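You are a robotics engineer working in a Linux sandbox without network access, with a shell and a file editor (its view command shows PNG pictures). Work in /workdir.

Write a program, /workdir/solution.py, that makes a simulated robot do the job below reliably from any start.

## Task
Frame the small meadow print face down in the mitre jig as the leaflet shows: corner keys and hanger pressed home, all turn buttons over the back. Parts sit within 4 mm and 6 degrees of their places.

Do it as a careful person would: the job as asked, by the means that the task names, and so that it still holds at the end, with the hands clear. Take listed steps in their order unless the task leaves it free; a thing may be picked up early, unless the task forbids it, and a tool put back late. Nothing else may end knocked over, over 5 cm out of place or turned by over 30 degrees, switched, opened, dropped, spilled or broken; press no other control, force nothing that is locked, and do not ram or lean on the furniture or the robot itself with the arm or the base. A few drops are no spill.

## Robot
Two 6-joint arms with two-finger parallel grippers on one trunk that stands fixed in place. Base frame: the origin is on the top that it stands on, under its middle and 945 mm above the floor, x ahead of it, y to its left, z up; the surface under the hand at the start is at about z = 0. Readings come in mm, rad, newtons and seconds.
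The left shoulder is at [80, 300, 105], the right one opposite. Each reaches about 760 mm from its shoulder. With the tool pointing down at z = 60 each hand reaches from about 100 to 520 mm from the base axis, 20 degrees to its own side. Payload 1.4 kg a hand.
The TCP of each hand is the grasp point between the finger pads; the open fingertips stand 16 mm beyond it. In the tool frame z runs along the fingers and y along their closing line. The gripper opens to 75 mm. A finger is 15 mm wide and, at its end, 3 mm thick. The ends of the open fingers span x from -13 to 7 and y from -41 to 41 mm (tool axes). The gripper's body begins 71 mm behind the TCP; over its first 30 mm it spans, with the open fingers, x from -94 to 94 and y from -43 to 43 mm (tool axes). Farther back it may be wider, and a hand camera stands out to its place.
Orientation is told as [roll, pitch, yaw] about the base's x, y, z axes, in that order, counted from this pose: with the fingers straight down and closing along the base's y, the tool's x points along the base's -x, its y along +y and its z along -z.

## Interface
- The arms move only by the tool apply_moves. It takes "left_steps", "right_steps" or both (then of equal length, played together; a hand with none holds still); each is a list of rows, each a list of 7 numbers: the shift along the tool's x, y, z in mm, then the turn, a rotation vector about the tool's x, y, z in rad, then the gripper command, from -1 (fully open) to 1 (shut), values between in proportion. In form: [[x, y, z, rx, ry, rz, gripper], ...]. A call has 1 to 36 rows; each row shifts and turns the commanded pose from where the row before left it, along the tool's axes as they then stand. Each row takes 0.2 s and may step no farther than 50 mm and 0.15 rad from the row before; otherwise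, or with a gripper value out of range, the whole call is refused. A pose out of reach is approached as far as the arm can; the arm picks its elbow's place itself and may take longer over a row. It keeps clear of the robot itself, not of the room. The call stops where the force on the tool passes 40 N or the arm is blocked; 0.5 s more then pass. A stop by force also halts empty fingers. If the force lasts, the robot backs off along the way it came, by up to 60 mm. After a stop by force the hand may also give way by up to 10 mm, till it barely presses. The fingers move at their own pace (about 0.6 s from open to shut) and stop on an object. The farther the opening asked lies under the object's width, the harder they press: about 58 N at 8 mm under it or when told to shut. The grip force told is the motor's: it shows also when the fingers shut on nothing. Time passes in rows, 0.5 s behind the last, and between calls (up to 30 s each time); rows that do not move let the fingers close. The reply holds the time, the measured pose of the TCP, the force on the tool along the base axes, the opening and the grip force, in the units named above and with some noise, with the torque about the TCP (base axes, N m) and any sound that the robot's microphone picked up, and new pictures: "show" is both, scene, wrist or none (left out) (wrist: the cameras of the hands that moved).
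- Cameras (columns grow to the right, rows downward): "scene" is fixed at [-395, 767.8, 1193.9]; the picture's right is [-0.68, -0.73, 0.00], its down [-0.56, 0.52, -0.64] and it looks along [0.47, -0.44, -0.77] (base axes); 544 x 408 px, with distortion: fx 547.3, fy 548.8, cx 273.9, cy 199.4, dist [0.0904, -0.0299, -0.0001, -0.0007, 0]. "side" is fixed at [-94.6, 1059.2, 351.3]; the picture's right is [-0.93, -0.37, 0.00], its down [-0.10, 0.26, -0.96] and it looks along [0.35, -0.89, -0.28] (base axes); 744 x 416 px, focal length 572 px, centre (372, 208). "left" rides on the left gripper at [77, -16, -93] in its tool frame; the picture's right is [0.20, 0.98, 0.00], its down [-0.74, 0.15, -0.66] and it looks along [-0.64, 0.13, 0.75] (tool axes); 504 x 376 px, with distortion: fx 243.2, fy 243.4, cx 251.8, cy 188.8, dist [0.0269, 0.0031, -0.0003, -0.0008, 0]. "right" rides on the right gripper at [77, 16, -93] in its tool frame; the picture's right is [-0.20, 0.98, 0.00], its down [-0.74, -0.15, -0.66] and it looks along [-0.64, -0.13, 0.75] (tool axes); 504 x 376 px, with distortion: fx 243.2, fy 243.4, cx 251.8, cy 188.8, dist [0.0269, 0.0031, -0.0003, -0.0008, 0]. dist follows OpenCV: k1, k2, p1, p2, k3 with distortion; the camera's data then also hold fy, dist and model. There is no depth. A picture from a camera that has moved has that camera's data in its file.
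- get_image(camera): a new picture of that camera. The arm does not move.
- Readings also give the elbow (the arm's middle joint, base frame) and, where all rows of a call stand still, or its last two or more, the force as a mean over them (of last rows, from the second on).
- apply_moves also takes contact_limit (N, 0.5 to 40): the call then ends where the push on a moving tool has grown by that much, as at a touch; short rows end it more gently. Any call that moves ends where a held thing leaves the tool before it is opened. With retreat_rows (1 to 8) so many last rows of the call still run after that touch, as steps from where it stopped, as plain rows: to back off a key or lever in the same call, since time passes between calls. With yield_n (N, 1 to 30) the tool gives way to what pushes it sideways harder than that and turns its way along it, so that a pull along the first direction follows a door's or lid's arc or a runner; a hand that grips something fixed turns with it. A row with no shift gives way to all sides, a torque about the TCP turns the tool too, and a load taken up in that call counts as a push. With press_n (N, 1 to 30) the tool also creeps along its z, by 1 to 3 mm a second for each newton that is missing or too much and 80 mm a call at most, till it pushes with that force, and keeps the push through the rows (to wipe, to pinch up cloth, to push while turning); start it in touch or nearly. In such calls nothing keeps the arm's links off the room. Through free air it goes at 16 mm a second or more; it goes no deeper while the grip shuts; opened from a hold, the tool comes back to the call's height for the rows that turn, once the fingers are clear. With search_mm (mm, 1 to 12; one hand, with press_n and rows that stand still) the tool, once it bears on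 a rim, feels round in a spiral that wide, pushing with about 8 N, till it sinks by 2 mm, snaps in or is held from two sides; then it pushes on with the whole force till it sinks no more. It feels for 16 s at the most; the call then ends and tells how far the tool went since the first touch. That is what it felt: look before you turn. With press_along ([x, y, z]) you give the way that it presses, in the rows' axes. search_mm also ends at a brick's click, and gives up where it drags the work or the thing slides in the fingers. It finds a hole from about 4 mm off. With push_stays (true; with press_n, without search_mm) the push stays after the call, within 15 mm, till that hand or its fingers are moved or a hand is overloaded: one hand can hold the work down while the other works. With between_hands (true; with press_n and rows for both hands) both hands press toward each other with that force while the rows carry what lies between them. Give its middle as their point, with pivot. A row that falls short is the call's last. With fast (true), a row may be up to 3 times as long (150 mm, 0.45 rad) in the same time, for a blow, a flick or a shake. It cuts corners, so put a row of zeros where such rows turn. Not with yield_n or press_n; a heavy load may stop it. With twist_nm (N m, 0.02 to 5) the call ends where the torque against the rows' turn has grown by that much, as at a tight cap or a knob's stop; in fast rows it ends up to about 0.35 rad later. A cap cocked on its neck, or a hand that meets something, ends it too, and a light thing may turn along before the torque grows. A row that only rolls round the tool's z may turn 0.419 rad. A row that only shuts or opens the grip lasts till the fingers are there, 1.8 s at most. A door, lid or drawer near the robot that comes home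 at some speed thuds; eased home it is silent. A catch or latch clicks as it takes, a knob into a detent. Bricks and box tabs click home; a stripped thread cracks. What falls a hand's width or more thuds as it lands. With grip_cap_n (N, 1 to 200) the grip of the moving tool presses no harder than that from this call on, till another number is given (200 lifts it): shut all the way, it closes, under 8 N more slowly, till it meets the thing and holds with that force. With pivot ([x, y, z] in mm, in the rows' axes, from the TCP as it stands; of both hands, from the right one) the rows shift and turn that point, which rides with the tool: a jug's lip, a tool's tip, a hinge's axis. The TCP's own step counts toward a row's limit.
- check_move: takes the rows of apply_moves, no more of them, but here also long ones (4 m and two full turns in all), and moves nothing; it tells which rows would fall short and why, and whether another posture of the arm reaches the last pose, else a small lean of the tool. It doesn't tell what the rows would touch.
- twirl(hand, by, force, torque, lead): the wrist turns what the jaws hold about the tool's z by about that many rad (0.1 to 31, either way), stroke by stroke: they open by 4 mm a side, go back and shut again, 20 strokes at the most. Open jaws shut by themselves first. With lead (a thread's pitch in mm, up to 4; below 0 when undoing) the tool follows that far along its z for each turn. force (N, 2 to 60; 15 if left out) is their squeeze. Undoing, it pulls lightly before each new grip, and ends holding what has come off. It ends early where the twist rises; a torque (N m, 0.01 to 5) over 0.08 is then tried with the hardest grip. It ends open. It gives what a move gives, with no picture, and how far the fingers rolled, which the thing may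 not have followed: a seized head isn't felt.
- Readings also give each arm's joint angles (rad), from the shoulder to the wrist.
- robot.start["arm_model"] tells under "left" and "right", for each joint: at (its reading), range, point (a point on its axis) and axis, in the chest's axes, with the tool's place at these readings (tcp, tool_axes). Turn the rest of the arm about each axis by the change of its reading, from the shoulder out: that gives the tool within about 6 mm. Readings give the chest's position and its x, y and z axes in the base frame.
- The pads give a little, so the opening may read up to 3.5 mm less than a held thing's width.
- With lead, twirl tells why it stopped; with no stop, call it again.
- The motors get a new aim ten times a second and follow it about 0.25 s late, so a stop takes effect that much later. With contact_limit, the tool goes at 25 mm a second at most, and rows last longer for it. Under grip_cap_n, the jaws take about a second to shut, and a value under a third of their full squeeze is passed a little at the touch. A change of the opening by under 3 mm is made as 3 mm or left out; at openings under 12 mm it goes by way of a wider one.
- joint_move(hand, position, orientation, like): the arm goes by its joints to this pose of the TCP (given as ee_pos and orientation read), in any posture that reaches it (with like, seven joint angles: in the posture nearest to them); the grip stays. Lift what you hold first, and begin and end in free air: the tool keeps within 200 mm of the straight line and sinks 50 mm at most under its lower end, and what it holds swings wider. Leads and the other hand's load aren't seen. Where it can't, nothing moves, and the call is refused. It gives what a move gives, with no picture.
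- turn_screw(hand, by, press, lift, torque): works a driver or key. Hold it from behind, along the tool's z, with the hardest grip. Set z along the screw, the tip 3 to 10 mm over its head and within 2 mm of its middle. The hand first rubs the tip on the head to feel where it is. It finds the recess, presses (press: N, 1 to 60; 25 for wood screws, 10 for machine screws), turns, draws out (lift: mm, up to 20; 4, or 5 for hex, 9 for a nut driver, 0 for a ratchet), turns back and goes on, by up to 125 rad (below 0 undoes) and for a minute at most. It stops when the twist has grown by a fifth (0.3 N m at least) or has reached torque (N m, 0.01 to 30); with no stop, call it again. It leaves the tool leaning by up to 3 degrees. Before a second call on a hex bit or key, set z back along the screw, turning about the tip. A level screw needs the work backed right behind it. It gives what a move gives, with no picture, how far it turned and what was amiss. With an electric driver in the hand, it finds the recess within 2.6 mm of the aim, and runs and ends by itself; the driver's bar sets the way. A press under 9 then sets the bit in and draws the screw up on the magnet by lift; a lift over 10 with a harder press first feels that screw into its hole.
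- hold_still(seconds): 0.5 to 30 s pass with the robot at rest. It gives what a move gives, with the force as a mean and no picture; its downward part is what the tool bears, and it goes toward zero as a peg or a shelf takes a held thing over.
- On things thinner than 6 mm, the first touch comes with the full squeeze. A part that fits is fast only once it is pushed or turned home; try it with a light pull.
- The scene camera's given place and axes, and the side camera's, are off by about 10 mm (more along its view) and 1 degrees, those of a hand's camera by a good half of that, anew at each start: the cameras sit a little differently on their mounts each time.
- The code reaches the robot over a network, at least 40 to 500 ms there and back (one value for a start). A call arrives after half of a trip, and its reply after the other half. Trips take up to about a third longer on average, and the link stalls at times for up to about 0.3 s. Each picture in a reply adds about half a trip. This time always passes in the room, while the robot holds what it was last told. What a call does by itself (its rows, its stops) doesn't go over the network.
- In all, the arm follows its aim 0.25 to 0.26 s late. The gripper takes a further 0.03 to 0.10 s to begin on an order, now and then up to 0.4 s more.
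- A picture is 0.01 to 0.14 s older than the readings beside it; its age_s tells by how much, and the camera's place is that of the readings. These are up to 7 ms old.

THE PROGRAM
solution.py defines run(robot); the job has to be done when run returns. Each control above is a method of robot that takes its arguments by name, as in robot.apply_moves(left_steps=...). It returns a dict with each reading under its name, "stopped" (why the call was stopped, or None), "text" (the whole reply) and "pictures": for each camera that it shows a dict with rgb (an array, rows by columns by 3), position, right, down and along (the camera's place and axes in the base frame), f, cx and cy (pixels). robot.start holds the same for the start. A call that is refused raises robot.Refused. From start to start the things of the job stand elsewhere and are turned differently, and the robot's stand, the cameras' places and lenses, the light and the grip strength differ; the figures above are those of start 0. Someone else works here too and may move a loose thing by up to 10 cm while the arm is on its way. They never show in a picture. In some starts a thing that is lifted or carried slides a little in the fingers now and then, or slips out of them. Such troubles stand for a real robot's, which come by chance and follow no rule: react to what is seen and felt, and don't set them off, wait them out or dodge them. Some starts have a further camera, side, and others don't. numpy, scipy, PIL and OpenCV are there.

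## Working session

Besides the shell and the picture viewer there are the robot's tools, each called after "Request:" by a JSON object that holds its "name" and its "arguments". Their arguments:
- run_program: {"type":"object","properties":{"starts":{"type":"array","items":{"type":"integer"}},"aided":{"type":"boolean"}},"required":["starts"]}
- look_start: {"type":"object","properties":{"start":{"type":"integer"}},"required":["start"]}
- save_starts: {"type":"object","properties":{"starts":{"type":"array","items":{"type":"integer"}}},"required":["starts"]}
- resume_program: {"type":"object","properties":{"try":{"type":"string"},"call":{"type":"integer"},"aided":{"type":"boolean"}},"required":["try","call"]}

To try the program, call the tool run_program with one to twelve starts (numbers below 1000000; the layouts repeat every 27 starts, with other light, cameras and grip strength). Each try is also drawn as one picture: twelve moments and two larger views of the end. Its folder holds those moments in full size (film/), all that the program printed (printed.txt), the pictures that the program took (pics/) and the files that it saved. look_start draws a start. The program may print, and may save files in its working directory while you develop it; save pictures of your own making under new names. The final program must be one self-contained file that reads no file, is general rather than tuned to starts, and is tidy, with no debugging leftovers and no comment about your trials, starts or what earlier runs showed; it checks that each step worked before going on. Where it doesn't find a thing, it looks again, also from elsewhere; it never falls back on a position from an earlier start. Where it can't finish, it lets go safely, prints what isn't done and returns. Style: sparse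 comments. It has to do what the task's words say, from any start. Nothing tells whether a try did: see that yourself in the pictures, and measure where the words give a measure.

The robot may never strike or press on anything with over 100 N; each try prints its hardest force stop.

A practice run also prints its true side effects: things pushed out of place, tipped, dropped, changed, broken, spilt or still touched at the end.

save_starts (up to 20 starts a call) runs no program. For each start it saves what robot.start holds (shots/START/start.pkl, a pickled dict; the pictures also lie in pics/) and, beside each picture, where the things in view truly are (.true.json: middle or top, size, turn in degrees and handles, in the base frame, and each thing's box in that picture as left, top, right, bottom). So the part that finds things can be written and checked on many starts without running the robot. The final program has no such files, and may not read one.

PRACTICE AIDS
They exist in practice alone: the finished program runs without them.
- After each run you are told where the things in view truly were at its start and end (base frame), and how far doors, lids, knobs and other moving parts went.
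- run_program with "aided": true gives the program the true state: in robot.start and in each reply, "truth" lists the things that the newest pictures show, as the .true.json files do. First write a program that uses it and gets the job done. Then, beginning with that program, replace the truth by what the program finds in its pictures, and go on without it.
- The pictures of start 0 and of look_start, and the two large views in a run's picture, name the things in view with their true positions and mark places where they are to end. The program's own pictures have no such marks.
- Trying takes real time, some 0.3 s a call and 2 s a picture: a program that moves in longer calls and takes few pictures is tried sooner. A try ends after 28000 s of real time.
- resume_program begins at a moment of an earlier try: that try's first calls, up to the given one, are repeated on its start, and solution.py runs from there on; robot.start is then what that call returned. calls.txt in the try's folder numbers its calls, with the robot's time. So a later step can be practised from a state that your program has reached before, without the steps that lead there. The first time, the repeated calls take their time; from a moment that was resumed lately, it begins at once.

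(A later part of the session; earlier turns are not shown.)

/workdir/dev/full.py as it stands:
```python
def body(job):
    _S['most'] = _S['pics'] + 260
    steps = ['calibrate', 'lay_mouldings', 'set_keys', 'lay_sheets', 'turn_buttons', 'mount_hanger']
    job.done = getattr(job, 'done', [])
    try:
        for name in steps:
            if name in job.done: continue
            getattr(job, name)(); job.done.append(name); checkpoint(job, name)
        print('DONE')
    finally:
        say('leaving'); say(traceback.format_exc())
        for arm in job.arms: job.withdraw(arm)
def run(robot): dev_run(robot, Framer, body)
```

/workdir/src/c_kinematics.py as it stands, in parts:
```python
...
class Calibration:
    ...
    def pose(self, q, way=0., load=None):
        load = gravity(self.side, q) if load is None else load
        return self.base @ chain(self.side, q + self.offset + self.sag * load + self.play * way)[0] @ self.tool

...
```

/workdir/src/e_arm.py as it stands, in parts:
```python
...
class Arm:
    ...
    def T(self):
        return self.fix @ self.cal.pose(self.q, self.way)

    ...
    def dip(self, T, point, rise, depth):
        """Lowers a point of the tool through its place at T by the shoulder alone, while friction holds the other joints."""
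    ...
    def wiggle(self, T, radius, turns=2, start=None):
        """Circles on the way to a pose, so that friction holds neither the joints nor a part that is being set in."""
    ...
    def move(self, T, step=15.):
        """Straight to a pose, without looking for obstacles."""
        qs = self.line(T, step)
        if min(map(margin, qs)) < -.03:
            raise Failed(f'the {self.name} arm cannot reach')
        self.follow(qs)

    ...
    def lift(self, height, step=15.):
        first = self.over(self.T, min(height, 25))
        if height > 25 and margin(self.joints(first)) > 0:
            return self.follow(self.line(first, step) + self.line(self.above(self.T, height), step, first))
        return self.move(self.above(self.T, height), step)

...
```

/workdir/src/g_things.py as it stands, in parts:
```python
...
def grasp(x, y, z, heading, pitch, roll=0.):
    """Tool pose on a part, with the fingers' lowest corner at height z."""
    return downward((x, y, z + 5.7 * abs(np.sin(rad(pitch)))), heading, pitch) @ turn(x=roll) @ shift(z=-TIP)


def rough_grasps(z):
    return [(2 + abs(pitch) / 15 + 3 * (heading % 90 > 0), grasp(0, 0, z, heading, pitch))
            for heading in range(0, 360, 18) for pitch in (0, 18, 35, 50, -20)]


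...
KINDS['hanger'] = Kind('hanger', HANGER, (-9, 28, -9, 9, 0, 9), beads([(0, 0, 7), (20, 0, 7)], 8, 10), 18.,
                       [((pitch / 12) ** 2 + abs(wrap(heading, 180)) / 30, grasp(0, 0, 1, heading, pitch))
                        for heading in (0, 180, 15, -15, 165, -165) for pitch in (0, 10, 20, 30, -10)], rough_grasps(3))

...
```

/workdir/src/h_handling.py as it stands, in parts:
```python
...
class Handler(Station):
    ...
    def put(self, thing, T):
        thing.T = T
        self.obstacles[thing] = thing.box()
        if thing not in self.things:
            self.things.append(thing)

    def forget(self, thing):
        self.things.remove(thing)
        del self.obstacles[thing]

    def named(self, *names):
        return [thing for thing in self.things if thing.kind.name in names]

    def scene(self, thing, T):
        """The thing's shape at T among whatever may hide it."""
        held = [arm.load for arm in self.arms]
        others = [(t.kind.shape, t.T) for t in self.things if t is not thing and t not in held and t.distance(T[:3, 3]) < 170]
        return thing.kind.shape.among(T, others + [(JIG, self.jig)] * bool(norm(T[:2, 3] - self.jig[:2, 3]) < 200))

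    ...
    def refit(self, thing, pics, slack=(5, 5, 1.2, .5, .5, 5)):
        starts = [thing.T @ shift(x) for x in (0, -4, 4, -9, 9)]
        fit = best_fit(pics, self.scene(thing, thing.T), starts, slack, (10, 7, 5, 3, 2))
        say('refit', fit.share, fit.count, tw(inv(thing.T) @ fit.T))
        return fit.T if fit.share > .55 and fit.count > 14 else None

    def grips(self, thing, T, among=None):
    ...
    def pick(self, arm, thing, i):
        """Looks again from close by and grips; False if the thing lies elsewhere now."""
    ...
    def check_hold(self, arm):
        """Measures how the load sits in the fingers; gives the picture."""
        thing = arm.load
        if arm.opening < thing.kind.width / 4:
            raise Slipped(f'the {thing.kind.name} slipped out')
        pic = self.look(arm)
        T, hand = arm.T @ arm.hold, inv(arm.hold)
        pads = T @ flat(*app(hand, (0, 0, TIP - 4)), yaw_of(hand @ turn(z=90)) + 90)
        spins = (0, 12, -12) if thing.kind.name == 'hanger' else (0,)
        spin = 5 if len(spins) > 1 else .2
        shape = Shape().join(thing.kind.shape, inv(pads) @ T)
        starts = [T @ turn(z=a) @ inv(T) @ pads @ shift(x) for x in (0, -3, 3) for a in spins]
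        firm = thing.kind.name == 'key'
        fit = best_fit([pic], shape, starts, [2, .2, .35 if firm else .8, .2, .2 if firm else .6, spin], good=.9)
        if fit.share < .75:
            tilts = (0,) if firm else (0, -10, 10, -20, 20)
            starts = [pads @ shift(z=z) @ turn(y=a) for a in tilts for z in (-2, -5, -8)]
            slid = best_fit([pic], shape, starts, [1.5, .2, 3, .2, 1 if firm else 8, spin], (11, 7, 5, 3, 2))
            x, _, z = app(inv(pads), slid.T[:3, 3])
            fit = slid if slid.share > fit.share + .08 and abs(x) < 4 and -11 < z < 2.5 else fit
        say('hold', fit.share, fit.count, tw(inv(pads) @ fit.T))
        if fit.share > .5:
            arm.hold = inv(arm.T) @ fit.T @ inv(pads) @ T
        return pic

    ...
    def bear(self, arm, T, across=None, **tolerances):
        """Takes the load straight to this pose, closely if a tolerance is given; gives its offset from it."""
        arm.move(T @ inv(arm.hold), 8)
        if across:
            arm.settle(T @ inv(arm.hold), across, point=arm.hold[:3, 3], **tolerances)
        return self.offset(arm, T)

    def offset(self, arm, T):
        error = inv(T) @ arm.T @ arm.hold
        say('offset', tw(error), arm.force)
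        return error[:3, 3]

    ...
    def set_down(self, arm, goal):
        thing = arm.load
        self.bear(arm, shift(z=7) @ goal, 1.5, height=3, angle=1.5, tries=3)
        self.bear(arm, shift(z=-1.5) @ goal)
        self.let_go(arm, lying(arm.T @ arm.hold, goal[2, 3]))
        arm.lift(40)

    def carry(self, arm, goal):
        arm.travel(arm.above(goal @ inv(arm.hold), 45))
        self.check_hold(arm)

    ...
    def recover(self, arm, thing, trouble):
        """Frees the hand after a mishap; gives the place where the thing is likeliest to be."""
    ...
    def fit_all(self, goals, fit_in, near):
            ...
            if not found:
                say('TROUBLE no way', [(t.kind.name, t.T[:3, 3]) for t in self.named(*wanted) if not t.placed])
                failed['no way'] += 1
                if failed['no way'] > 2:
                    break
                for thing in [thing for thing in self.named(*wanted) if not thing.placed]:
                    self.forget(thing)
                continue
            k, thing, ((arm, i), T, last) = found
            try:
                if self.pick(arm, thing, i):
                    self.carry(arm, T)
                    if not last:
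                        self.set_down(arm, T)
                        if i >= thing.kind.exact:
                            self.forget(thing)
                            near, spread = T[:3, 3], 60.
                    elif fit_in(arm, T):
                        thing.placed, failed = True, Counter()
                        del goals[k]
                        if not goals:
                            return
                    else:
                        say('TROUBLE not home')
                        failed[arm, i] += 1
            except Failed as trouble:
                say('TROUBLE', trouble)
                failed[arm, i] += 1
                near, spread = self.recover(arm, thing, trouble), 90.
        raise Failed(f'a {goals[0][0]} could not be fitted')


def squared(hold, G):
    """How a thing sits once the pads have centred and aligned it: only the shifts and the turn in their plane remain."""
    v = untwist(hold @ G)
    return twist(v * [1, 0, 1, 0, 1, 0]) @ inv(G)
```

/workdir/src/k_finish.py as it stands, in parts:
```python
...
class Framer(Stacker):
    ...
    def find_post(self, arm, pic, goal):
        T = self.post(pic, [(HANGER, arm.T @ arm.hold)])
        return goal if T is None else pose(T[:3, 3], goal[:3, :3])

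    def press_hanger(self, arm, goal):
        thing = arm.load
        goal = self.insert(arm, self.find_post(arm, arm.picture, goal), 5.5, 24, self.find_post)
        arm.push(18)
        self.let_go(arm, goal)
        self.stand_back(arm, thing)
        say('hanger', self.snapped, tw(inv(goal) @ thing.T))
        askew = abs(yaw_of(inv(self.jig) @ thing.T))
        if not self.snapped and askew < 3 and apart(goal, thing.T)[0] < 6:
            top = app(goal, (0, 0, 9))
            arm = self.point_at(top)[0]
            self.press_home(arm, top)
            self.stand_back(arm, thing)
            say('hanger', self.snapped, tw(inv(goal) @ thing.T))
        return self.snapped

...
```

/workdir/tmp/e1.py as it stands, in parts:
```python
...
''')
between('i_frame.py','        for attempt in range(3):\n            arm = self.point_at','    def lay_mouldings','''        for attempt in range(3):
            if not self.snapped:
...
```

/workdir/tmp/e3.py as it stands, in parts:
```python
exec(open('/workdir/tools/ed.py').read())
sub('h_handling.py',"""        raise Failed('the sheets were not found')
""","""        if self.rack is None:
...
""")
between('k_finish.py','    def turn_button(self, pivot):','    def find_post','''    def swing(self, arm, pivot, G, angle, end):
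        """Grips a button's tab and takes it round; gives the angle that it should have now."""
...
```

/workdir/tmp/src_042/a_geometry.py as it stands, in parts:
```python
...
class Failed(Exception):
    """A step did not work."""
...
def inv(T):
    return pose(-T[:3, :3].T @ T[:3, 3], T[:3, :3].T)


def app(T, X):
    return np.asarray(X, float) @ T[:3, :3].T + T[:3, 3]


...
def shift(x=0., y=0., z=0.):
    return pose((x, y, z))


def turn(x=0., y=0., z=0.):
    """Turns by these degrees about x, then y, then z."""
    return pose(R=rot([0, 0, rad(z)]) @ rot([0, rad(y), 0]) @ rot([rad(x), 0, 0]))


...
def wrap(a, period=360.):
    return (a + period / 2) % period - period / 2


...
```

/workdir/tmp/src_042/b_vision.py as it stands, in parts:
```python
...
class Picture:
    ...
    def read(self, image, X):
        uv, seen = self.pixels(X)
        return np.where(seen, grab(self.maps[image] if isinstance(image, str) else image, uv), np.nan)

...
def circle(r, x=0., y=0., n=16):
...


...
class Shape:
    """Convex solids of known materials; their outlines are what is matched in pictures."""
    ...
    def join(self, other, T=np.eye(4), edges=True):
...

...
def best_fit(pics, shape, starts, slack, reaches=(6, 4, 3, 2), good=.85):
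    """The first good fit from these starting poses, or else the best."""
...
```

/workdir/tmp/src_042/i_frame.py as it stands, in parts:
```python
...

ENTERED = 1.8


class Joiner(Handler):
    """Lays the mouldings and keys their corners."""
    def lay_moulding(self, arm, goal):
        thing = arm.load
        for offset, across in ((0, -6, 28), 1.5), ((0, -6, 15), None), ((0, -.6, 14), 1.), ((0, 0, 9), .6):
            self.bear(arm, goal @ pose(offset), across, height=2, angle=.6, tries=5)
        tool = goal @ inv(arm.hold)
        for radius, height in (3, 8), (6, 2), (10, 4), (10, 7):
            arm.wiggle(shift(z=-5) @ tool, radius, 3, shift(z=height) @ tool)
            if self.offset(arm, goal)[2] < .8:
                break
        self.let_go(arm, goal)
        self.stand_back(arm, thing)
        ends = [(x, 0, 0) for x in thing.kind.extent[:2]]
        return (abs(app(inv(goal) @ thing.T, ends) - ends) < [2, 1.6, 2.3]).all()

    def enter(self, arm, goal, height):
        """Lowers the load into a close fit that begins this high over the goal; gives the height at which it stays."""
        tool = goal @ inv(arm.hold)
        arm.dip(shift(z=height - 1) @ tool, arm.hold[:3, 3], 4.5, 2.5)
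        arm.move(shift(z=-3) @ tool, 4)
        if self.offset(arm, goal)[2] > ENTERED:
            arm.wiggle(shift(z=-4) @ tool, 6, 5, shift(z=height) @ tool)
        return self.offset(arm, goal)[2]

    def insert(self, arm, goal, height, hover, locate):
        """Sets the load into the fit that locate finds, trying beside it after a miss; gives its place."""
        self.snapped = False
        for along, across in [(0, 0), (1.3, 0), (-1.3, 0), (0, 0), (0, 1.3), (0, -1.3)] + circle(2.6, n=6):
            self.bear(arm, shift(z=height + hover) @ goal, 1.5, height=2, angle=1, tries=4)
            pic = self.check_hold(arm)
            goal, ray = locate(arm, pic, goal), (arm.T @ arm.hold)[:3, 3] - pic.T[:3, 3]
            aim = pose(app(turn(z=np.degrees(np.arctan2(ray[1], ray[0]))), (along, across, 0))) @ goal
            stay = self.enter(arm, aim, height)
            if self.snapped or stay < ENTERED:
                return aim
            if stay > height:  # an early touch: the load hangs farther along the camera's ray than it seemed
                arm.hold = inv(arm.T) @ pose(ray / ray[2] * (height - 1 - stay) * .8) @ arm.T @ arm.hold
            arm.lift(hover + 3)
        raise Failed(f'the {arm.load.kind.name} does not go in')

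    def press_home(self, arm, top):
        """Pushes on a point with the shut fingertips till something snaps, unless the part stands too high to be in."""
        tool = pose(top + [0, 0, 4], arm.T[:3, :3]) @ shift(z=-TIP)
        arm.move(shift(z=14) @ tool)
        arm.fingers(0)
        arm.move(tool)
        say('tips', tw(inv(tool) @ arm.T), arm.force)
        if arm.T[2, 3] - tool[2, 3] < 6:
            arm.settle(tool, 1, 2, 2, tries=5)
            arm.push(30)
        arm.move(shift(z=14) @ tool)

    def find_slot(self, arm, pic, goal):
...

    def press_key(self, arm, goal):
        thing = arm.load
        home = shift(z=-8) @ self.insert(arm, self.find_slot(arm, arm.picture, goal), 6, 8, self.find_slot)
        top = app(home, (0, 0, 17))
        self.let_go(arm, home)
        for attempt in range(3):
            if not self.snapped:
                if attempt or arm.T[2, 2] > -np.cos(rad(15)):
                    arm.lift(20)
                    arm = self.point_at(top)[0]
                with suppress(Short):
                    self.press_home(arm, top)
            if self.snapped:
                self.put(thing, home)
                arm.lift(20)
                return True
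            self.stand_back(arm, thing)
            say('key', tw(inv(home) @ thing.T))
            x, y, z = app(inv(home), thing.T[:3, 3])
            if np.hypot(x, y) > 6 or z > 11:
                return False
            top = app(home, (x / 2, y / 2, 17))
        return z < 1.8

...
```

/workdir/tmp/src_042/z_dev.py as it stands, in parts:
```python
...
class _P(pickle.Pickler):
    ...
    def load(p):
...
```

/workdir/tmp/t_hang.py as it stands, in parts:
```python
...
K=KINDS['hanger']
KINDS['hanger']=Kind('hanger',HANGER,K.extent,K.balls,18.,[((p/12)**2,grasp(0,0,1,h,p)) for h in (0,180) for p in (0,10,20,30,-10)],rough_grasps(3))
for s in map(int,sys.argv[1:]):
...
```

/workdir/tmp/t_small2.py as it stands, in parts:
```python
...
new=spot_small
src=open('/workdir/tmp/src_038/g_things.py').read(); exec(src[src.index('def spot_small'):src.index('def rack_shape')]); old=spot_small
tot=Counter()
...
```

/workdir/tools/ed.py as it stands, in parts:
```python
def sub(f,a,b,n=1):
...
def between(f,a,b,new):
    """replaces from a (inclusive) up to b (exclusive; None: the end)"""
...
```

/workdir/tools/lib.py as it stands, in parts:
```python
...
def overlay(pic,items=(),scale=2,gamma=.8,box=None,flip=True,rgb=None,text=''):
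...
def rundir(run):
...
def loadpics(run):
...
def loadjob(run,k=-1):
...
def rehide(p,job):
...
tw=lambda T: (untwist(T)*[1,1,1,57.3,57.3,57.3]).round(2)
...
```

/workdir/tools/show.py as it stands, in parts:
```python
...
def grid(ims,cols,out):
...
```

```bash
cd /workdir && grep -h "p6[4-6]\]\|p7[0-3]\]" runs/046_start106/log.txt | grep "plan\|refit\|grip\|hold\|TROU" | cut -c1-130; grep -h "p12[1-4]\]" runs/046_start93/log.txt | grep "plan\|refit\|grip\|hold\|TROU" | cut -c1-130;  grep -h "p1[12].\]" runs/047_start107/log.txt | grep "plan\|refit\|grip\|hold\|TROU" | cut -c1-130; rm -f tmp/a.png && cat > tmp/v.py <<'E'
exec(open('/workdir/tools/lib.py').read())
ims=[]
for run,items in (('046_start106',(65,66,71,72)),('046_start93',(122,123)),('047_start107',(122,75)),('047_start110',(58,)),('047_start116',(58,)),('046_start83',(60,)),('047_start108',(54,))):
  P=loadpics(run)
  for i in items:
    p=P[i]
    c=app(p.T@inv(p.mount),(0,0,25))
    ims.append(overlay(p,scale=1.8,gamma=.7,box=(c,90),text=run[-3:]+' '+str(i)))
grid(ims,4,'/workdir/tmp/a.png')
E
python tmp/v.py
```

```text
[427 p64] refit 0.75 18 [-0.12  0.45 -0.44 -0.01  0.03 -1.02]
[431 p65] refit 0.68 23 [ 0.69 -0.35  0.34 -0.13  0.01  0.91]
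[434 p65] grip 9.3 [ 0.   -0.43  0.53  0.3  -0.09 -0.01]
[438 p66] hold 0.46 6 [-1.43 -0.06 -2.59 -0.    0.05  0.  ]
[455 p70] plan key [335.59 -93.79  17.1 ] 6.96 right 0 [ 225.88 -185.19   28.  ] -44.98 True
[459 p71] refit 0.69 25 [-0.36 -0.39  0.05  0.04  0.01  0.68]
[463 p72] refit 0.69 25 [-0.22 -0.19  0.48  0.04  0.07 -0.41]
[467 p72] grip 18.9 [ 0.    0.2  -0.09 -0.01 -0.21  0.06]
[471 p73] hold 1.0 16 [-0.1  -0.02 -0.07 -0.01  0.03 -0.  ]
[906 p121] plan hanger [241.26 -28.74   0.  ] 5.71 left 15 [322.25 115.15  34.  ] 0.01 True
[909 p122] refit 0.62 64 [ -2.6    2.04  -1.32   0.01   0.05 -11.57]
[913 p123] refit 0.57 54 [ 0.57  0.44 -2.74  0.02  0.5  -3.25]
[920 p123] TROUBLE the hanger was missed
[924 p124] plan hanger [243.68 -48.13   0.  ] 7.24 left 29 [322.25 115.15  34.  ] 0.01 True
[928 p119] plan hanger [ 255.07 -187.      0.  ] 3.95 left 4 [322.38 115.36  34.  ] -0.07 True
[931 p120] refit 0.97 110 [ 1.    0.48  2.32  0.   -0.73 -0.9 ]
[935 p121] refit 0.99 112 [-0.93 -0.06  2.24 -0.03 -0.82  0.05]
[939 p121] grip 16.8 [ 0.24  0.2   0.57  0.06 -0.24 -0.05]
[943 p122] hold 0.66 55 [-0.18  0.05 -0.07 -0.   -0.05  0.39]
[946 p123] hold 0.68 56 [ 0.25  0.09  0.81 -0.02  0.83  0.73]
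[961 p125] refit 0.96 213 [-0.33  2.2  -0.52 -0.38 -1.28 -0.56]
```

View /workdir/tmp/a.png

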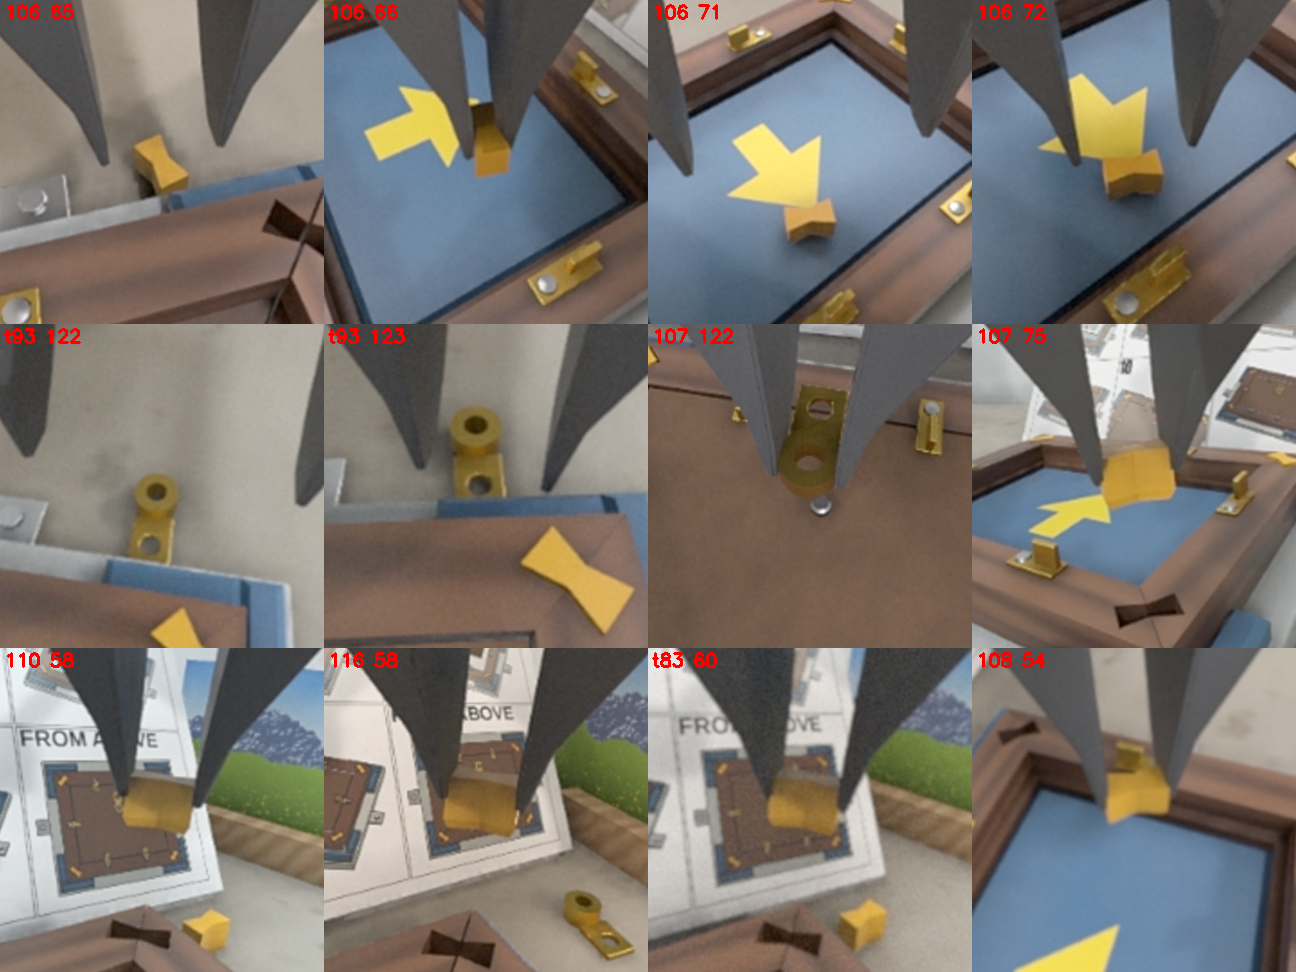

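```bash
cd /workdir && cp -r src tmp/src_047 && cat tools/ed.py && python - <<'E'
exec(open('/workdir/tools/ed.py').read())
sub('g_things.py' if False else 'src/g_things.py', """                       [((pitch / 12) ** 2 + abs(wrap(heading, 180)) / 30, grasp(0, 0, 1, heading, pitch))
                        for heading in (0, 180, 15, -15, 165, -165) for pitch in (0, 10, 20, 30, -10)], rough_grasps(3))""",
"""                       [((pitch / 12) ** 2, grasp(0, 0, 1, heading, pitch)) for heading in (0, 180) for pitch in (0, 10, 20, 30, -10)],
                       rough_grasps(3))""")
E
grep -n "KINDS\['hanger'\] =" -A3 src/g_things.py; grep -h "slipped" runs/0[3-4]*/log.txt | grep TROUBLE | cut -d' ' -f3- | sort | uniq -c; for f in $(grep -l "TROUBLE.*slipped" runs/0[3-4]*/log.txt); do echo $f $(grep "plan\|draw \|TROUBLE.*slipped" $f | grep -B1 slipped | cut -d' ' -f3-4 | tr '\n' ' '); done
```

```text
def sub(f,a,b,n=1):
    f='/workdir/src/'+f if '/' not in f else f
    s=open(f).read(); assert s.count(a)>=1,(f,a); assert n==0 or s.count(a)==n,(f,a,s.count(a)); open(f,'w').write(s.replace(a,b))
def between(f,a,b,new):
    """replaces from a (inclusive) up to b (exclusive; None: the end)"""
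    f='/workdir/src/'+f if '/' not in f else f
    s=open(f).read(); assert s.count(a)==1,(f,a,s.count(a)); i=s.index(a); j=len(s) if b is None else s.index(b,i+1); open(f,'w').write(s[:i]+new+s[j:])
62:KINDS['hanger'] = Kind('hanger', HANGER, (-9, 28, -9, 9, 0, 9), beads([(0, 0, 7), (20, 0, 7)], 8, 10), 18.,
63-                       [((pitch / 12) ** 2, grasp(0, 0, 1, heading, pitch)) for heading in (0, 180) for pitch in (0, 10, 20, 30, -10)],
64-                       rough_grasps(3))
65-
      4 TROUBLE something slipped out of the left hand
      2 TROUBLE something slipped out of the right hand
runs/038_start27/log.txt plan long TROUBLE something
runs/038_start78/log.txt plan short TROUBLE something
runs/042_start27/log.txt plan long TROUBLE something -- plan hanger TROUBLE something
runs/046_start94/log.txt plan long TROUBLE something
runs/047_start107/log.txt plan long TROUBLE something
```

```bash
cd /workdir && python - <<'E'
exec(open('/workdir/tools/ed.py').read())
sub('h_handling.py', """        starts = [thing.T @ shift(x) for x in (0, -4, 4, -9, 9)]
        fit = best_fit(pics, self.scene(thing, thing.T), starts, slack, (10, 7, 5, 3, 2))
        say('refit', fit.share, fit.count, tw(inv(thing.T) @ fit.T))
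        return fit.T if fit.share > .55 and fit.count > 14 else None
""", """        starts, least = [thing.T @ shift(x) for x in (0, -4, 4, -9, 9)], .55
        if thing.kind.name == 'hanger':  # its two holes make it look much the same either way round
            starts, least = starts + [T @ shift(19) @ turn(z=180) for T in starts], .72
        fit = best_fit(pics, self.scene(thing, thing.T), starts, slack, (10, 7, 5, 3, 2))
        say('refit', fit.share, fit.count, tw(inv(thing.T) @ fit.T))
        return fit.T if fit.share > least and fit.count > 14 else None
""")
between('h_handling.py', "        spins = (0, 12, -12) if", "        if fit.share < .75:", """        shape, firm = Shape().join(thing.kind.shape, inv(pads) @ T), thing.kind.name == 'key'
        spin = 1.5 if thing.kind.name == 'hanger' else .2
        fit = best_fit([pic], shape, [pads @ shift(x) for x in (0, -3, 3)], [2, .2, .35 if firm else .8, .2, .2 if firm else .6, spin], good=.9)
""")
between('h_handling.py', "            k, thing, ((arm, i), T, last) = found", "        raise Failed(f'a {goals[0][0]} could not be fitted')", """            k, thing, ((arm, i), T, last) = found
            home = self.snapped = False
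            try:
                if self.pick(arm, thing, i):
                    self.carry(arm, T)
                    if last:
                        home = fit_in(arm, T)
                        failed[arm, i] += 1
                        say('home' if home else 'TROUBLE not home')
                    else:
                        self.set_down(arm, T)
                        if i >= thing.kind.exact:
                            self.forget(thing)
                            near, spread = T[:3, 3], 60.
            except Failed as trouble:
                say('TROUBLE', trouble)
                failed[arm, i] += 1
                if self.snapped:  # it is fast by now, and must not be lifted again
                    arm.load, home = None, True
                near, spread = self.recover(arm, thing, trouble), 90.
                if home:
                    self.put(thing, T)
            if home:
                thing.placed, failed = True, Counter()
                del goals[k]
                if not goals:
                    return
""")
sub('i_frame.py', "        self.snapped = False\n        for along", "        for along")
E
cat > tmp/t.py <<'E'
exec(open('/workdir/tools/lib.py').read())
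say=print
for run,i,k in (('047_start113',118,-2),('042_start32',124,-2),('046_start93',122,-2),('047_start112',None,-2)):
    j=loadjob(run,k); P=loadpics(run); t=j.named('hanger')[0]
    if i is None: i=int([l for l in open(rundir(run)+'/log.txt') if 'plan hanger' in l][0].split()[1][1:-1])+1
    p=rehide(P[i],j); print(run,tw(t.T)); j.refit(t,[p])
E
python tmp/t.py
```

```text
047_start113 [ 278.93 -463.23    0.      0.      0.    -89.48]
refit 0.944954128440367 103 [  15.32    0.54    0.16    0.     -0.01 -176.72]
042_start32 [ 280.67 -462.07    0.     -0.     -0.    -95.16]
refit 0.9320388349514563 96 [  16.36    0.74    0.02   -0.01   -0.06 -170.39]
046_start93 [241.26 -28.74   0.     0.     0.   -77.98]
refit 0.864406779661017 102 [ 19.98  -1.71   1.01  -0.04  -0.08 170.44]
047_start112 [ 130.99 -469.83    0.     -0.     -0.   -115.18]
refit 1.0 109 [-1.51 -0.51  1.78 -0.07 -0.72  0.59]
```

```bash
cd /workdir && sed -i "s/_S\['pics'\] + 260/_S['pics'] + 200/" dev/full.py && cat > tmp/s.py <<'E'
import glob,re
for f in sorted(glob.glob('runs/0[2-9]*/log.txt')):
    L=open(f).read().split('\n'); k=[i for i,l in enumerate(L) if 'plan hanger' in l]
    if not k: continue
    out=[]; n=9
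    for l in L[k[0]:]:
        w=re.sub(r'[\[\]]',' ',l).split()
        if len(w)<3: continue
        if w[2]=='plan': out.append('|%s%s'%(w[8][0],w[9]))
        if w[2]=='post': post=w[5]
        if w[2]=='dipped': n=0; out.append('(%s'%post)
        if w[2]=='offset':
            n+=1
            if n==1: out.append('%.1f'%float(w[5]))
            if n==2: out.append('%.1f)'%float(w[5]))
        if w[2]=='TROUBLE': out.append('T')
    if out.count and len(out)>3: print(f.split('/')[1][1:],' '.join(out)[:210])
E
python tmp/s.py
```

```text
22_start10 |r5 T |l1 T |r2 T |r5 |r2
28_start19 |r0 (-0.13 4.2 -0.4) T |r15 (1.61 1.1 1.1)
28_start26 |l4 (-1.46 -0.0 -0.0)
28_start4 |r0 (-0.7 0.4 0.4)
28_start5 |r15 (-1.48 1.2 1.2)
29_start12 |l29 (0. 3.6 4.8) (0. 4.0 1.1)
29_start25 |r0 (-1.56 0.6 0.6)
29_start3 |r119 |l0 (-3.28 0.9 0.9)
29_start7 |r2 (-0.51 4.0 4.3) (-1.61 3.4 4.2) (-1.3 3.7 4.3) (-1.95 3.8 4.1) (-1.36 3.7 4.3) (-1.94 3.8 3.7) (-1.08 3.7 4.1) (-1.56 3.8 4.0) (-0.36 3.1 4.0) (-1.46 4.0 3.9) (-1.86 3.5 4.6) (-1.35 -0.2 -0.2)
29_start9 |r5 |r0 (-0.69 0.9 0.9)
34_start1 |r0 (0.69 0.4 0.4)
34_start29 |r0 (-1.63 1.6 1.6)
34_start37 |r2 (0.14 -0.4 -0.4)
34_start41 |r9 (0. 4.1 4.6) (0. 4.8 4.8) (0. 5.3 5.3) (0. 5.2 5.8) (0. 0.3 0.3)
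34_start43 |r24 (0.2 0.9 0.9)
34_start6 |r0 (-0.73 1.5 1.5)
34_start8 |r6 |r0 (-0.21 6.3 6.4) (-2.21 0.9 0.9)
38_start27 |r12 (-1.26 -0.3 -0.3)
38_start41 |r9 (0. 0.8 0.8)
38_start42 |r0 (-1.06 4.6 -0.0)
38_start71 |r0 (-0.14 0.3 0.3)
38_start72 |r2 (-2.61 5.2 5.0) (-1.2 0.4 0.4)
38_start74 |r24 (0. 0.5 0.5)
42_start27 |r12 T |r2 (-0.31 4.1 4.6) (-0.16 3.5 5.3) (-1.01 4.8 5.0) (-1.36 5.0 5.0) (-1.02 3.9 4.8) (-0.17 0.3 0.3)
42_start31 |r0 (0.19 0.8 0.8)
42_start32 |r0 (-0.12 2.6 2.9) (-0.98 2.5 2.4) (0.93 1.2 1.2) T |r15 (-0.19 1.8 1.8)
42_start34 |r2 (-0.87 0.6 0.6)
42_start50 |r24 (-0.35 4.0 4.2) (0. 4.2 4.2) (0. 3.9 4.0) (0. 4.2 0.1)
42_start65 |r24 T |r2 (-0.91 -0.3 -0.3)
42_start71 |r0 (-0.91 1.1 1.1)
46_start100 |r0 (-1.71 1.7 1.7)
46_start106 |r0 (0.22 1.2 1.2)
46_start51 |r15 (0.23 0.1 0.1)
46_start75 |r49 |r0 (-0.03 0.9 0.9)
46_start83 |r0 (0.39 2.1 6.4) (-0.76 0.8 0.8)
46_start84 |r119 |l0 (-0.39 4.1 -0.2)
46_start90 |r20 |r0 (-1.25 0.4 0.4)
46_start93 |l15 T |l29 (0. -0.3 -0.3)
46_start94 |r5 |r0 (0.03 1.8 1.8)
47_start107 |l4 (-0.55 -0.3 -0.3)
47_start108 |r20 T |r12 (-3.09 3.7 3.8) (-2.76 3.1 3.8) (-4.4 3.0 4.8) (-2.67 3.8 3.8) (-3.4 3.8 4.1) (-2.52 3.5 2.2) (-4.38 -1.1 -1.1) T |l0 (0. 7.6 7.8) (0. 7.1 7.1) (0. 7.1 7.8) (0. 6.7 6.7) (0. 7.6 8.0) (0. 7.3 7.6) (0
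47_start109 |r0 (0.98 1.3 1.3)
47_start110 |r0 (0.17 0.9 0.9)
47_start111 |r119 |l0 (-1.27 1.0 1.0)
47_start112 |r0 (-1.13 0.5 0.5)
47_start113 |r0 (-0.97 3.5 -2.0) T |r15 T |r10 |r10 (-2.54 2.7 2.4) (-2.79 2.7 -2.2) T |r1 T |r24 (1.6 -0.1 -0.1)
47_start114 |r0 (1.2 1.9 2.2) (0.33 1.9 1.9) (-0.08 6.2 6.4) (-1.89 0.6 0.6)
47_start115 |r2 (1.37 0.6 0.6)
47_start116 |r26 |r0 (-1.75 1.8 1.9) (-2.82 2.4 5.8) (-2.9 5.6 1.3)
```

```bash
cd /workdir && for r in 034_start41 038_start41 038_start74 042_start50 046_start93 034_start43; do echo $r; n=$(grep -n "plan hanger" runs/$r/log.txt | tail -1 | cut -d: -f1); grep " post " runs/$r/log.txt | cut -c1-70; done; rm -f tmp/a.png; cat > tmp/v.py <<'E'
exec(open('/workdir/tools/lib.py').read())
import re
ims=[]
for run in ('034_start41','038_start41'):
  P=loadpics(run); idx=[int(l.split()[1][1:-1]) for l in open(rundir(run)+'/log.txt') if ' post ' in l][-8:]
  idx=[i for i in idx if i>idx[-1]-8][:2]
  for i in idx:
    p=P[i]
    c=app(p.T@inv(p.mount),(0,0,25))
    ims.append(overlay(p,scale=1.8,gamma=.7,box=(c,90),text=run[:3]+' '+str(i)))
grid(ims,4,'/workdir/tmp/a.png')
E
python tmp/v.py
```

```text
034_start41
[771 p100] post 0.84 27 [-0.59 -3.21  0.    0.    0.    0.  ]
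[784 p102] post 1.0 32 [-1.43 -3.02  0.    0.    0.    0.  ]
[797 p104] post 1.0 32 [0.47 0.14 0.   0.   0.   0.  ]
[903 p119] post 0.0 0 [0. 0. 0. 0. 0. 0.]
[908 p120] post 0.0 0 [0. 0. 0. 0. 0. 0.]
[937 p121] post 0.0 0 [0. 0. 0. 0. 0. 0.]
[949 p122] post 0.0 0 [0. 0. 0. 0. 0. 0.]
[972 p123] post 0.0 0 [0. 0. 0. 0. 0. 0.]
[983 p124] post 0.0 0 [0. 0. 0. 0. 0. 0.]
038_start41
[818 p108] post 0.84 27 [-1.12 -3.17  0.    0.    0.    0.  ]
[925 p123] post 0.0 0 [0. 0. 0. 0. 0. 0.]
[928 p124] post 0.0 0 [0. 0. 0. 0. 0. 0.]
038_start74
[789 p105] post 1.0 32 [ 0.49 -2.69  0.    0.    0.    0.  ]
[901 p120] post 1.0 18 [ 0.44 -1.41  0.    0.    0.    0.  ]
[905 p121] post 0.0 0 [0. 0. 0. 0. 0. 0.]
042_start50
[704 p95] post 0.88 28 [-0.99 -3.71  0.    0.    0.    0.  ]
[811 p110] post 1.0 16 [-0.15 -1.35  0.    0.    0.    0.  ]
[816 p111] post 1.0 8 [-0.35 -1.93  0.    0.    0.    0.  ]
[840 p112] post 0.0 0 [0. 0. 0. 0. 0. 0.]
[861 p113] post 0.0 0 [0. 0. 0. 0. 0. 0.]
[882 p114] post 0.0 0 [0. 0. 0. 0. 0. 0.]
046_start93
[796 p105] post 0.88 28 [ 2.08 17.13  0.    0.    0.    0.  ]
[816 p107] post 1.0 32 [0.7  1.95 0.   0.   0.   0.  ]
[829 p109] post 1.0 32 [-1.3  -1.56  0.    0.    0.    0.  ]
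[940 p127] post 1.0 20 [-0.4   0.03  0.    0.    0.    0.  ]
[944 p128] post 0.0 0 [0. 0. 0. 0. 0. 0.]
034_start43
[759 p96] post 0.81 26 [ 0.3  -2.32  0.    0.    0.    0.  ]
[860 p111] post 1.0 32 [ 0.41 -0.87  0.    0.    0.    0.  ]
[864 p112] post 1.0 8 [ 0.2  -0.78  0.    0.    0.    0.  ]
```

View /workdir/tmp/a.png

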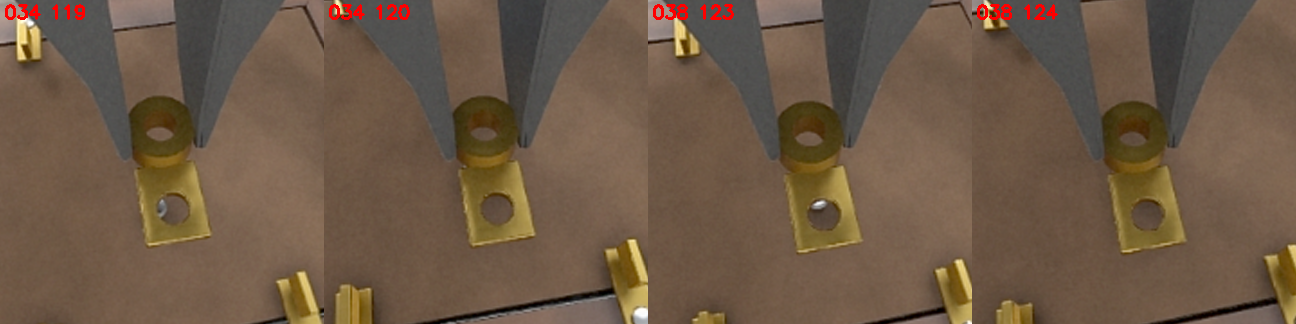

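```bash
cd /workdir && python - <<'E'
exec(open('/workdir/tools/ed.py').read())
sub('g_things.py', """                       [((pitch / 12) ** 2, grasp(0, 0, 1, heading, pitch)) for heading in (0, 180) for pitch in (0, 10, 20, 30, -10)],
                       rough_grasps(3))""", """                       [((pitch / 10) ** 2, grasp(0, 0, 1, 0, pitch)) for pitch in (0, 10, 20, 30, -10)], rough_grasps(3))""")
sub('i_frame.py', "ENTERED = 1.8\n\n\n", "")
between('i_frame.py', "    def enter(self", "    def press_home", '''    def enter(self, arm, goal, height, entered):
        """Lowers the load into a close fit that begins this high over the goal; gives the height at which it stays."""
        tool = goal @ inv(arm.hold)
        arm.dip(shift(z=height - 1) @ tool, arm.hold[:3, 3], 4.5, 2.5)
        arm.move(shift(z=-3) @ tool, 4)
        if self.offset(arm, goal)[2] > entered:
            arm.wiggle(shift(z=-4) @ tool, 6, 5, shift(z=height) @ tool)
        return self.offset(arm, goal)[2]

    def insert(self, arm, goal, locate, height, entered, hover):
        """Sets the load into the fit that locate finds, trying beside it after a miss; gives its place."""
        for along, across in [(0, 0), (1.3, 0), (-1.3, 0), (0, 0), (0, 1.3), (0, -1.3)] + circle(2.6, n=6):
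            self.bear(arm, shift(z=height + hover) @ goal, 1.5, height=2, angle=1, tries=4)
            pic = self.check_hold(arm)
            goal, ray = locate(arm, pic, goal), (arm.T @ arm.hold)[:3, 3] - pic.T[:3, 3]
            aim = pose(app(turn(z=np.degrees(np.arctan2(ray[1], ray[0]))), (along, across, 0))) @ goal
            stay = self.enter(arm, aim, height, entered)
            if self.snapped or stay < entered:
                return aim
            if stay > height:  # an early touch: the load hangs farther along the camera's ray than it seemed
                arm.hold = inv(arm.T) @ pose(ray / ray[2] * (height - 1 - stay) * .8) @ arm.T @ arm.hold
            arm.lift(hover + 3)
        raise Failed(f'the {arm.load.kind.name} does not go in')

''')
sub('i_frame.py', "self.find_slot(arm, arm.picture, goal), 6, 8, self.find_slot)", "self.find_slot(arm, arm.picture, goal), self.find_slot, 6, 1.8, 8)")
sub('k_finish.py', "self.find_post(arm, arm.picture, goal), 5.5, 24, self.find_post)", "self.find_post(arm, arm.picture, goal), self.find_post, 5.5, 2.5, 24)")
s=open('tmp/t_hang.py').read().split('\n'); s=[l for l in s if not l.startswith(("K=","KINDS['hanger']=")) and 'if s<2' not in l]; open('tmp/t_hang.py','w').write('\n'.join(s))
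E
(python tmp/t_hang.py 0 1 2 3 4 5 6 7 8 9 11 12 > tmp/plan_a.txt 2>&1 &  python tmp/t_hang.py 13 14 15 16 17 18 19 20 21 23 24 25 26 > tmp/plan_b.txt 2>&1; wait); cat tmp/plan_a.txt tmp/plan_b.txt | tr '\n' ';'; python tmp/t_mock.py | tail -4
```

```text
0 115.0 ['r2'];1 -85.0 ['r0'];2 -85.0 ['r0'];3 115.0 ['r94', 'l0'];4 -85.0 ['r0'];5 -85.0 ['r55', 'r0'];6 -85.0 ['r0'];7 115.0 ['r2'];8 -85.0 ['r80', 'r0'];9 -85.0 ['r55', 'r0'];11 115.0 ['r2'];12 115.0 ['r2'];13 -85.0 ['r55', 'r0'];14 115.0 ['r2'];15 -85.0 ['r0'];16 115.0 ['r55', 'l0'];17 -85.0 ['r0'];18 115.0 ['r2'];19 -85.0 ['r0'];20 -85.0 ['r55', 'r0'];21 -85.0 ['r24', 'r0'];23 115.0 ['r2'];24 -85.0 ['r0'];25 -85.0 ['r0'];26 115.0 ['l4'];carry None
press_hanger Failed the hanger is not where it was put
withdraw None
withdraw None
```

```bash
cd /workdir && sed -n 1,75p runs/047_start107/log.txt | grep -v anchor | cut -c1-150 | sed -n 14,62p; grep -B8 "TROUBLE" runs/047_start110/log.txt | cut -c1-150
```

```text
[117 p27] plan long [368.6 579.4   0. ] 2.02 left 5 [374.38 115.3   12.  ] 89.93 True
[120 p28] refit 0.98 255 [-0.48 -1.04  0.46  0.01  0.24  0.13]
[128 p28] grip 23.0 [ 0.36  1.16  1.13 -0.57  0.11 -0.49]
[133 p29] hold 0.86 162 [-1.23 -0.09  1.74  0.05  0.08 -0.13]
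[134 p29] offset [-0.02 -0.63  1.04 -0.46 -0.06 -0.11] [-0.1  0.3  0.7]
[135 p29] offset [ 0.73  0.41  0.28  0.14 -0.48 -0.01] [-1.8 -0.2  0. ]
[139 p29] offset [-0.07 -0.41  0.02 -0.32  0.08  0.14] [ 0.3 -0.9  0. ]
[141 p29] offset [ 0.25  0.1  -1.55  0.24 -0.13  0.19] [ 2.  -0.4  0.3]
[142 p29] offset [ 0.29 -0.78  0.18 -0.25  0.03  0.16] [0.1 0.  0.8]
[150 p31] refit 0.89 375 [ 1.67  0.28  1.58 -0.32  0.4  -0.23]
[150 p31] TROUBLE not home
[150 p31] plan long [374.1  116.97  13.58] 3.17 left 9 [374.38 115.3   12.  ] 89.93 True
[153 p32] refit 0.98 242 [-1.74  0.05 -0.92  0.03 -0.12 -0.1 ]
[158 p32] grip 23.0 [-0.18  0.55  0.12 -0.29 -0.09  0.29]
[162 p33] hold 0.92 172 [-0.84  0.29 -0.3  -0.05  0.    0.56]
[163 p33] offset [-1.01  0.87  0.96 -0.06  0.02 -0.25] [-0.4 -0.7  0.5]
[164 p33] offset [ 0.31  0.58  0.25  0.17 -0.21 -0.02] [-1.4  0.3  0.8]
[169 p33] offset [-0.41  0.05 -1.3   0.06 -0.01 -0.11] [ 2.8 -3.8 -1.5]
[173 p33] offset [ 0.24  0.04  1.02  0.07  0.03 -0.19] [ 2.3 -2.7 -1. ]
[174 p33] offset [ 0.49 -1.05  0.38 -0.29 -0.05 -0.09] [-0.3  0.5  1.4]
[182 p35] refit 0.84 363 [ 0.25  0.19  2.83 -0.14  0.17 -0.34]
[182 p35] TROUBLE not home
[182 p35] plan long [374.19 115.55  14.83] 3.47 left 6 [374.38 115.3   12.  ] 89.93 True
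[185 p36] refit 0.96 211 [ 0.84  0.18 -0.39 -0.13 -0.12  0.09]
[192 p36] grip 23.0 [-0.53  0.22 -0.26 -0.12 -0.19  0.15]
[193 p36] ODD apply_moves {} {'stopped': 'stopped in row 6 (left hand): the held thing left the tool; the commanded pose is now the measured one', 'st
[193 p36] TROUBLE something slipped out of the left hand
[197 p37] plan long [379.56 121.67  15.19] 4.2 left 15 [374.38 115.3   12.  ] 89.93 True
[200 p38] refit 0.92 226 [-2.66 -0.17  0.94 -0.12  0.08  0.19]
[206 p38] grip 23.0 [ 0.64  0.12 -0.7  -0.35 -0.13  0.16]
[210 p39] hold 0.83 137 [-1.42  0.1   0.59  0.01 -0.31  0.13]
[212 p39] offset [ 0.19 -0.98 -0.73  0.06 -0.03  0.05] [ 3.1 -2.6 -0.1]
[213 p39] offset [-0.01 -1.08  0.56 -0.23  0.06 -0.  ] [-0.6 -0.2  0.3]
[215 p39] offset [-0.42  0.17  0.09 -0.02  0.12 -0.07] [ 3.  -1.8 -1.7]
[217 p39] offset [-0.19  0.24  0.16  0.09  0.08 -0.01] [ 3.4 -2.5  1.5]
[218 p39] offset [-0.57 -0.9   0.25 -0.42  0.35  0.15] [-0.1  0.1  0.5]
[226 p41] refit 0.87 367 [ 0.51  0.46  2.03 -0.7   0.13 -0.21]
[226 p41] plan long [254.34 303.71   0.  ] 2.0 left 0 [226.38 115.48  12.  ] -90.07 True
[229 p42] refit 0.99 332 [ 0.21  0.5  -0.61 -0.03  0.01  0.09]
[233 p42] grip 23.0 [-0.38 -0.28  0.02  0.08  0.05  0.15]
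[237 p43] hold 0.93 168 [-0.53 -0.04 -0.37  0.09  0.07  0.09]
[239 p43] offset [ 0.91 -0.34 -1.26 -0.27  0.04 -0.  ] [-0.2  1.1  0.9]
[240 p43] offset [ 0.45 -0.53 -0.17 -0.28  0.09  0.04] [0.6 0.7 0.9]
[242 p43] offset [-0.48  0.66 -1.07 -0.04 -0.16 -0.21] [-0.2 -1.2 -2.8]
[243 p43] offset [ 0.28 -0.36 -0.09 -0.06 -0.26 -0.11] [ 2.  -0.7  1.5]
[70 p20] leaflet 0.82 [132.4   10.23 -12.     0.     0.    -2.94]
[71 p20] CHECKPOINT calibrate t 141.7
[74 p21] rack 0.76 335 [ 476.58 -432.62   -1.73] 17.8
[84 p24] plan short [250.25 128.72   0.  ] 3.61 right 1 [ 300.9  -183.68   12.  ] -0.15 True
[89 p25] anchor 1.0 255 [-0.8  -0.43 -0.75  0.03  0.06 -0.02]
[89 p25] refit 0.97 195 [ 1.88 -0.56 -0.13  0.04  0.09  0.2 ]
[95 p25] grip 0.0 [ 0.47 -0.24 -0.01 -0.26  0.3   0.43]
[97 p25] TROUBLE the short was missed
```

```bash
cd /workdir && cat > tmp/s.py <<'E'
import glob,re,numpy as np
ok=[]
for f in sorted(glob.glob('runs/0[34][0-9]*/log.txt')):
    L=open(f).read().split('\n'); kind=None
    for n,l in enumerate(L):
        w=re.sub(r'[\[\]]',' ',l).split()
        if len(w)<4: continue
        if w[2]=='plan': kind=w[3]; phase='pick'; goal=w[10:13]
        if w[2]=='grip': phase='after'
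        if w[2]=='offset': off=w[5]
        if w[2]=='refit' and kind in('long','short') and phase=='after':
            if 'not home' in L[n+1] or 'not where' in L[n+1]: print(f.split('/')[1][1:],kind,goal[:2],'hand z',off,'share',w[3],w[5:])
            else: ok.append([float(x) for x in w[5:]])
ok=np.array(ok); print(len(ok),ok.mean(0).round(2),ok.std(0).round(2),abs(ok).max(0))
E
python tmp/s.py
```

```text
34_start43 long ['225.92', '113.77'] hand z 0.11 share 0.87 ['-0.03', '0.42', '-0.23', '-0.21', '0.44', '0.6']
38_start74 long ['225.87', '-84.9'] hand z 0.32 share 0.74 ['0.7', '0.6', '-0.07', '0.14', '0.52', '0.67']
42_start53 long ['374.34', '115.07'] hand z 3.06 share 0.89 ['1.08', '0.06', '3.9', '-1.59', '-1.91', '-0.11']
42_start53 long ['374.34', '115.07'] hand z -0.8 share 0.86 ['-0.19', '0.28', '1.83', '0.08', '0.56', '-0.4']
46_start107 long ['373.91', '115.4'] hand z 0.28 share 0.81 ['0.81', '-0.1', '2.24', '-0.85', '-0.07', '-0.24']
46_start107 long ['373.91', '115.4'] hand z -0.13 share 0.83 ['0.45', '0.19', '2.83', '-0.46', '0.02', '-0.33']
46_start84 short ['300.39', '14.56'] hand z -0.13 share 0.8 ['-0.92', '-0.56', '1.24', '-0.54', '0.93', '0.05']
46_start84 long ['374.33', '114.1'] hand z -0.11 share 0.73 ['-0.49', '-0.27', '1.39', '-1.84', '0.66', '-0.68']
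46_start93 short ['300.23', '214.64'] hand z -0.11 share 0.89 ['0.28', '-0.36', '0.74', '-0.65', '1.02', '-0.27']
47_start107 long ['374.38', '115.3'] hand z 0.18 share 0.89 ['1.67', '0.28', '1.58', '-0.32', '0.4', '-0.23']
47_start107 long ['374.38', '115.3'] hand z 0.38 share 0.84 ['0.25', '0.19', '2.83', '-0.14', '0.17', '-0.34']
47_start111 long ['373.88', '114.16'] hand z -0.39 share 0.85 ['-0.25', '0.33', '2.77', '-0.58', '0.85', '-0.41']
192 [-0.16  0.1   0.21 -0.07  0.22  0.02] [0.94 0.65 0.36 0.31 0.27 0.24] [10.06  7.74  2.09  1.05  0.91  1.97]
```

```bash
cd /workdir && python - <<'E'
exec(open('/workdir/tools/ed.py').read())
sub('i_frame.py', """            if self.offset(arm, goal)[2] < .8:
                break
""", """            sunk = self.offset(arm, goal)[2] < .8
            if sunk:
                break
""")
sub('i_frame.py', "- ends) < [2, 1.6, 2.3]).all()", "- ends) < ([3, 3, 5] if sunk else [2, 1.6, 2.3])).all()")
E
sed -n 5,25p src/i_frame.py; ./build.sh dev/full.py
```

```text
    def lay_moulding(self, arm, goal):
        thing = arm.load
        for offset, across in ((0, -6, 28), 1.5), ((0, -6, 15), None), ((0, -.6, 14), 1.), ((0, 0, 9), .6):
            self.bear(arm, goal @ pose(offset), across, height=2, angle=.6, tries=5)
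        tool = goal @ inv(arm.hold)
        for radius, height in (3, 8), (6, 2), (10, 4), (10, 7):
            arm.wiggle(shift(z=-5) @ tool, radius, 3, shift(z=height) @ tool)
            sunk = self.offset(arm, goal)[2] < .8
            if sunk:
                break
        self.let_go(arm, goal)
        self.stand_back(arm, thing)
        ends = [(x, 0, 0) for x in thing.kind.extent[:2]]
        return (abs(app(inv(goal) @ thing.T, ends) - ends) < ([3, 3, 5] if sunk else [2, 1.6, 2.3])).all()

    def enter(self, arm, goal, height, entered):
        """Lowers the load into a close fit that begins this high over the goal; gives the height at which it stays."""
        tool = goal @ inv(arm.hold)
        arm.dip(shift(z=height - 1) @ tool, arm.hold[:3, 3], 4.5, 2.5)
        arm.move(shift(z=-3) @ tool, 4)
2273 solution.py
```

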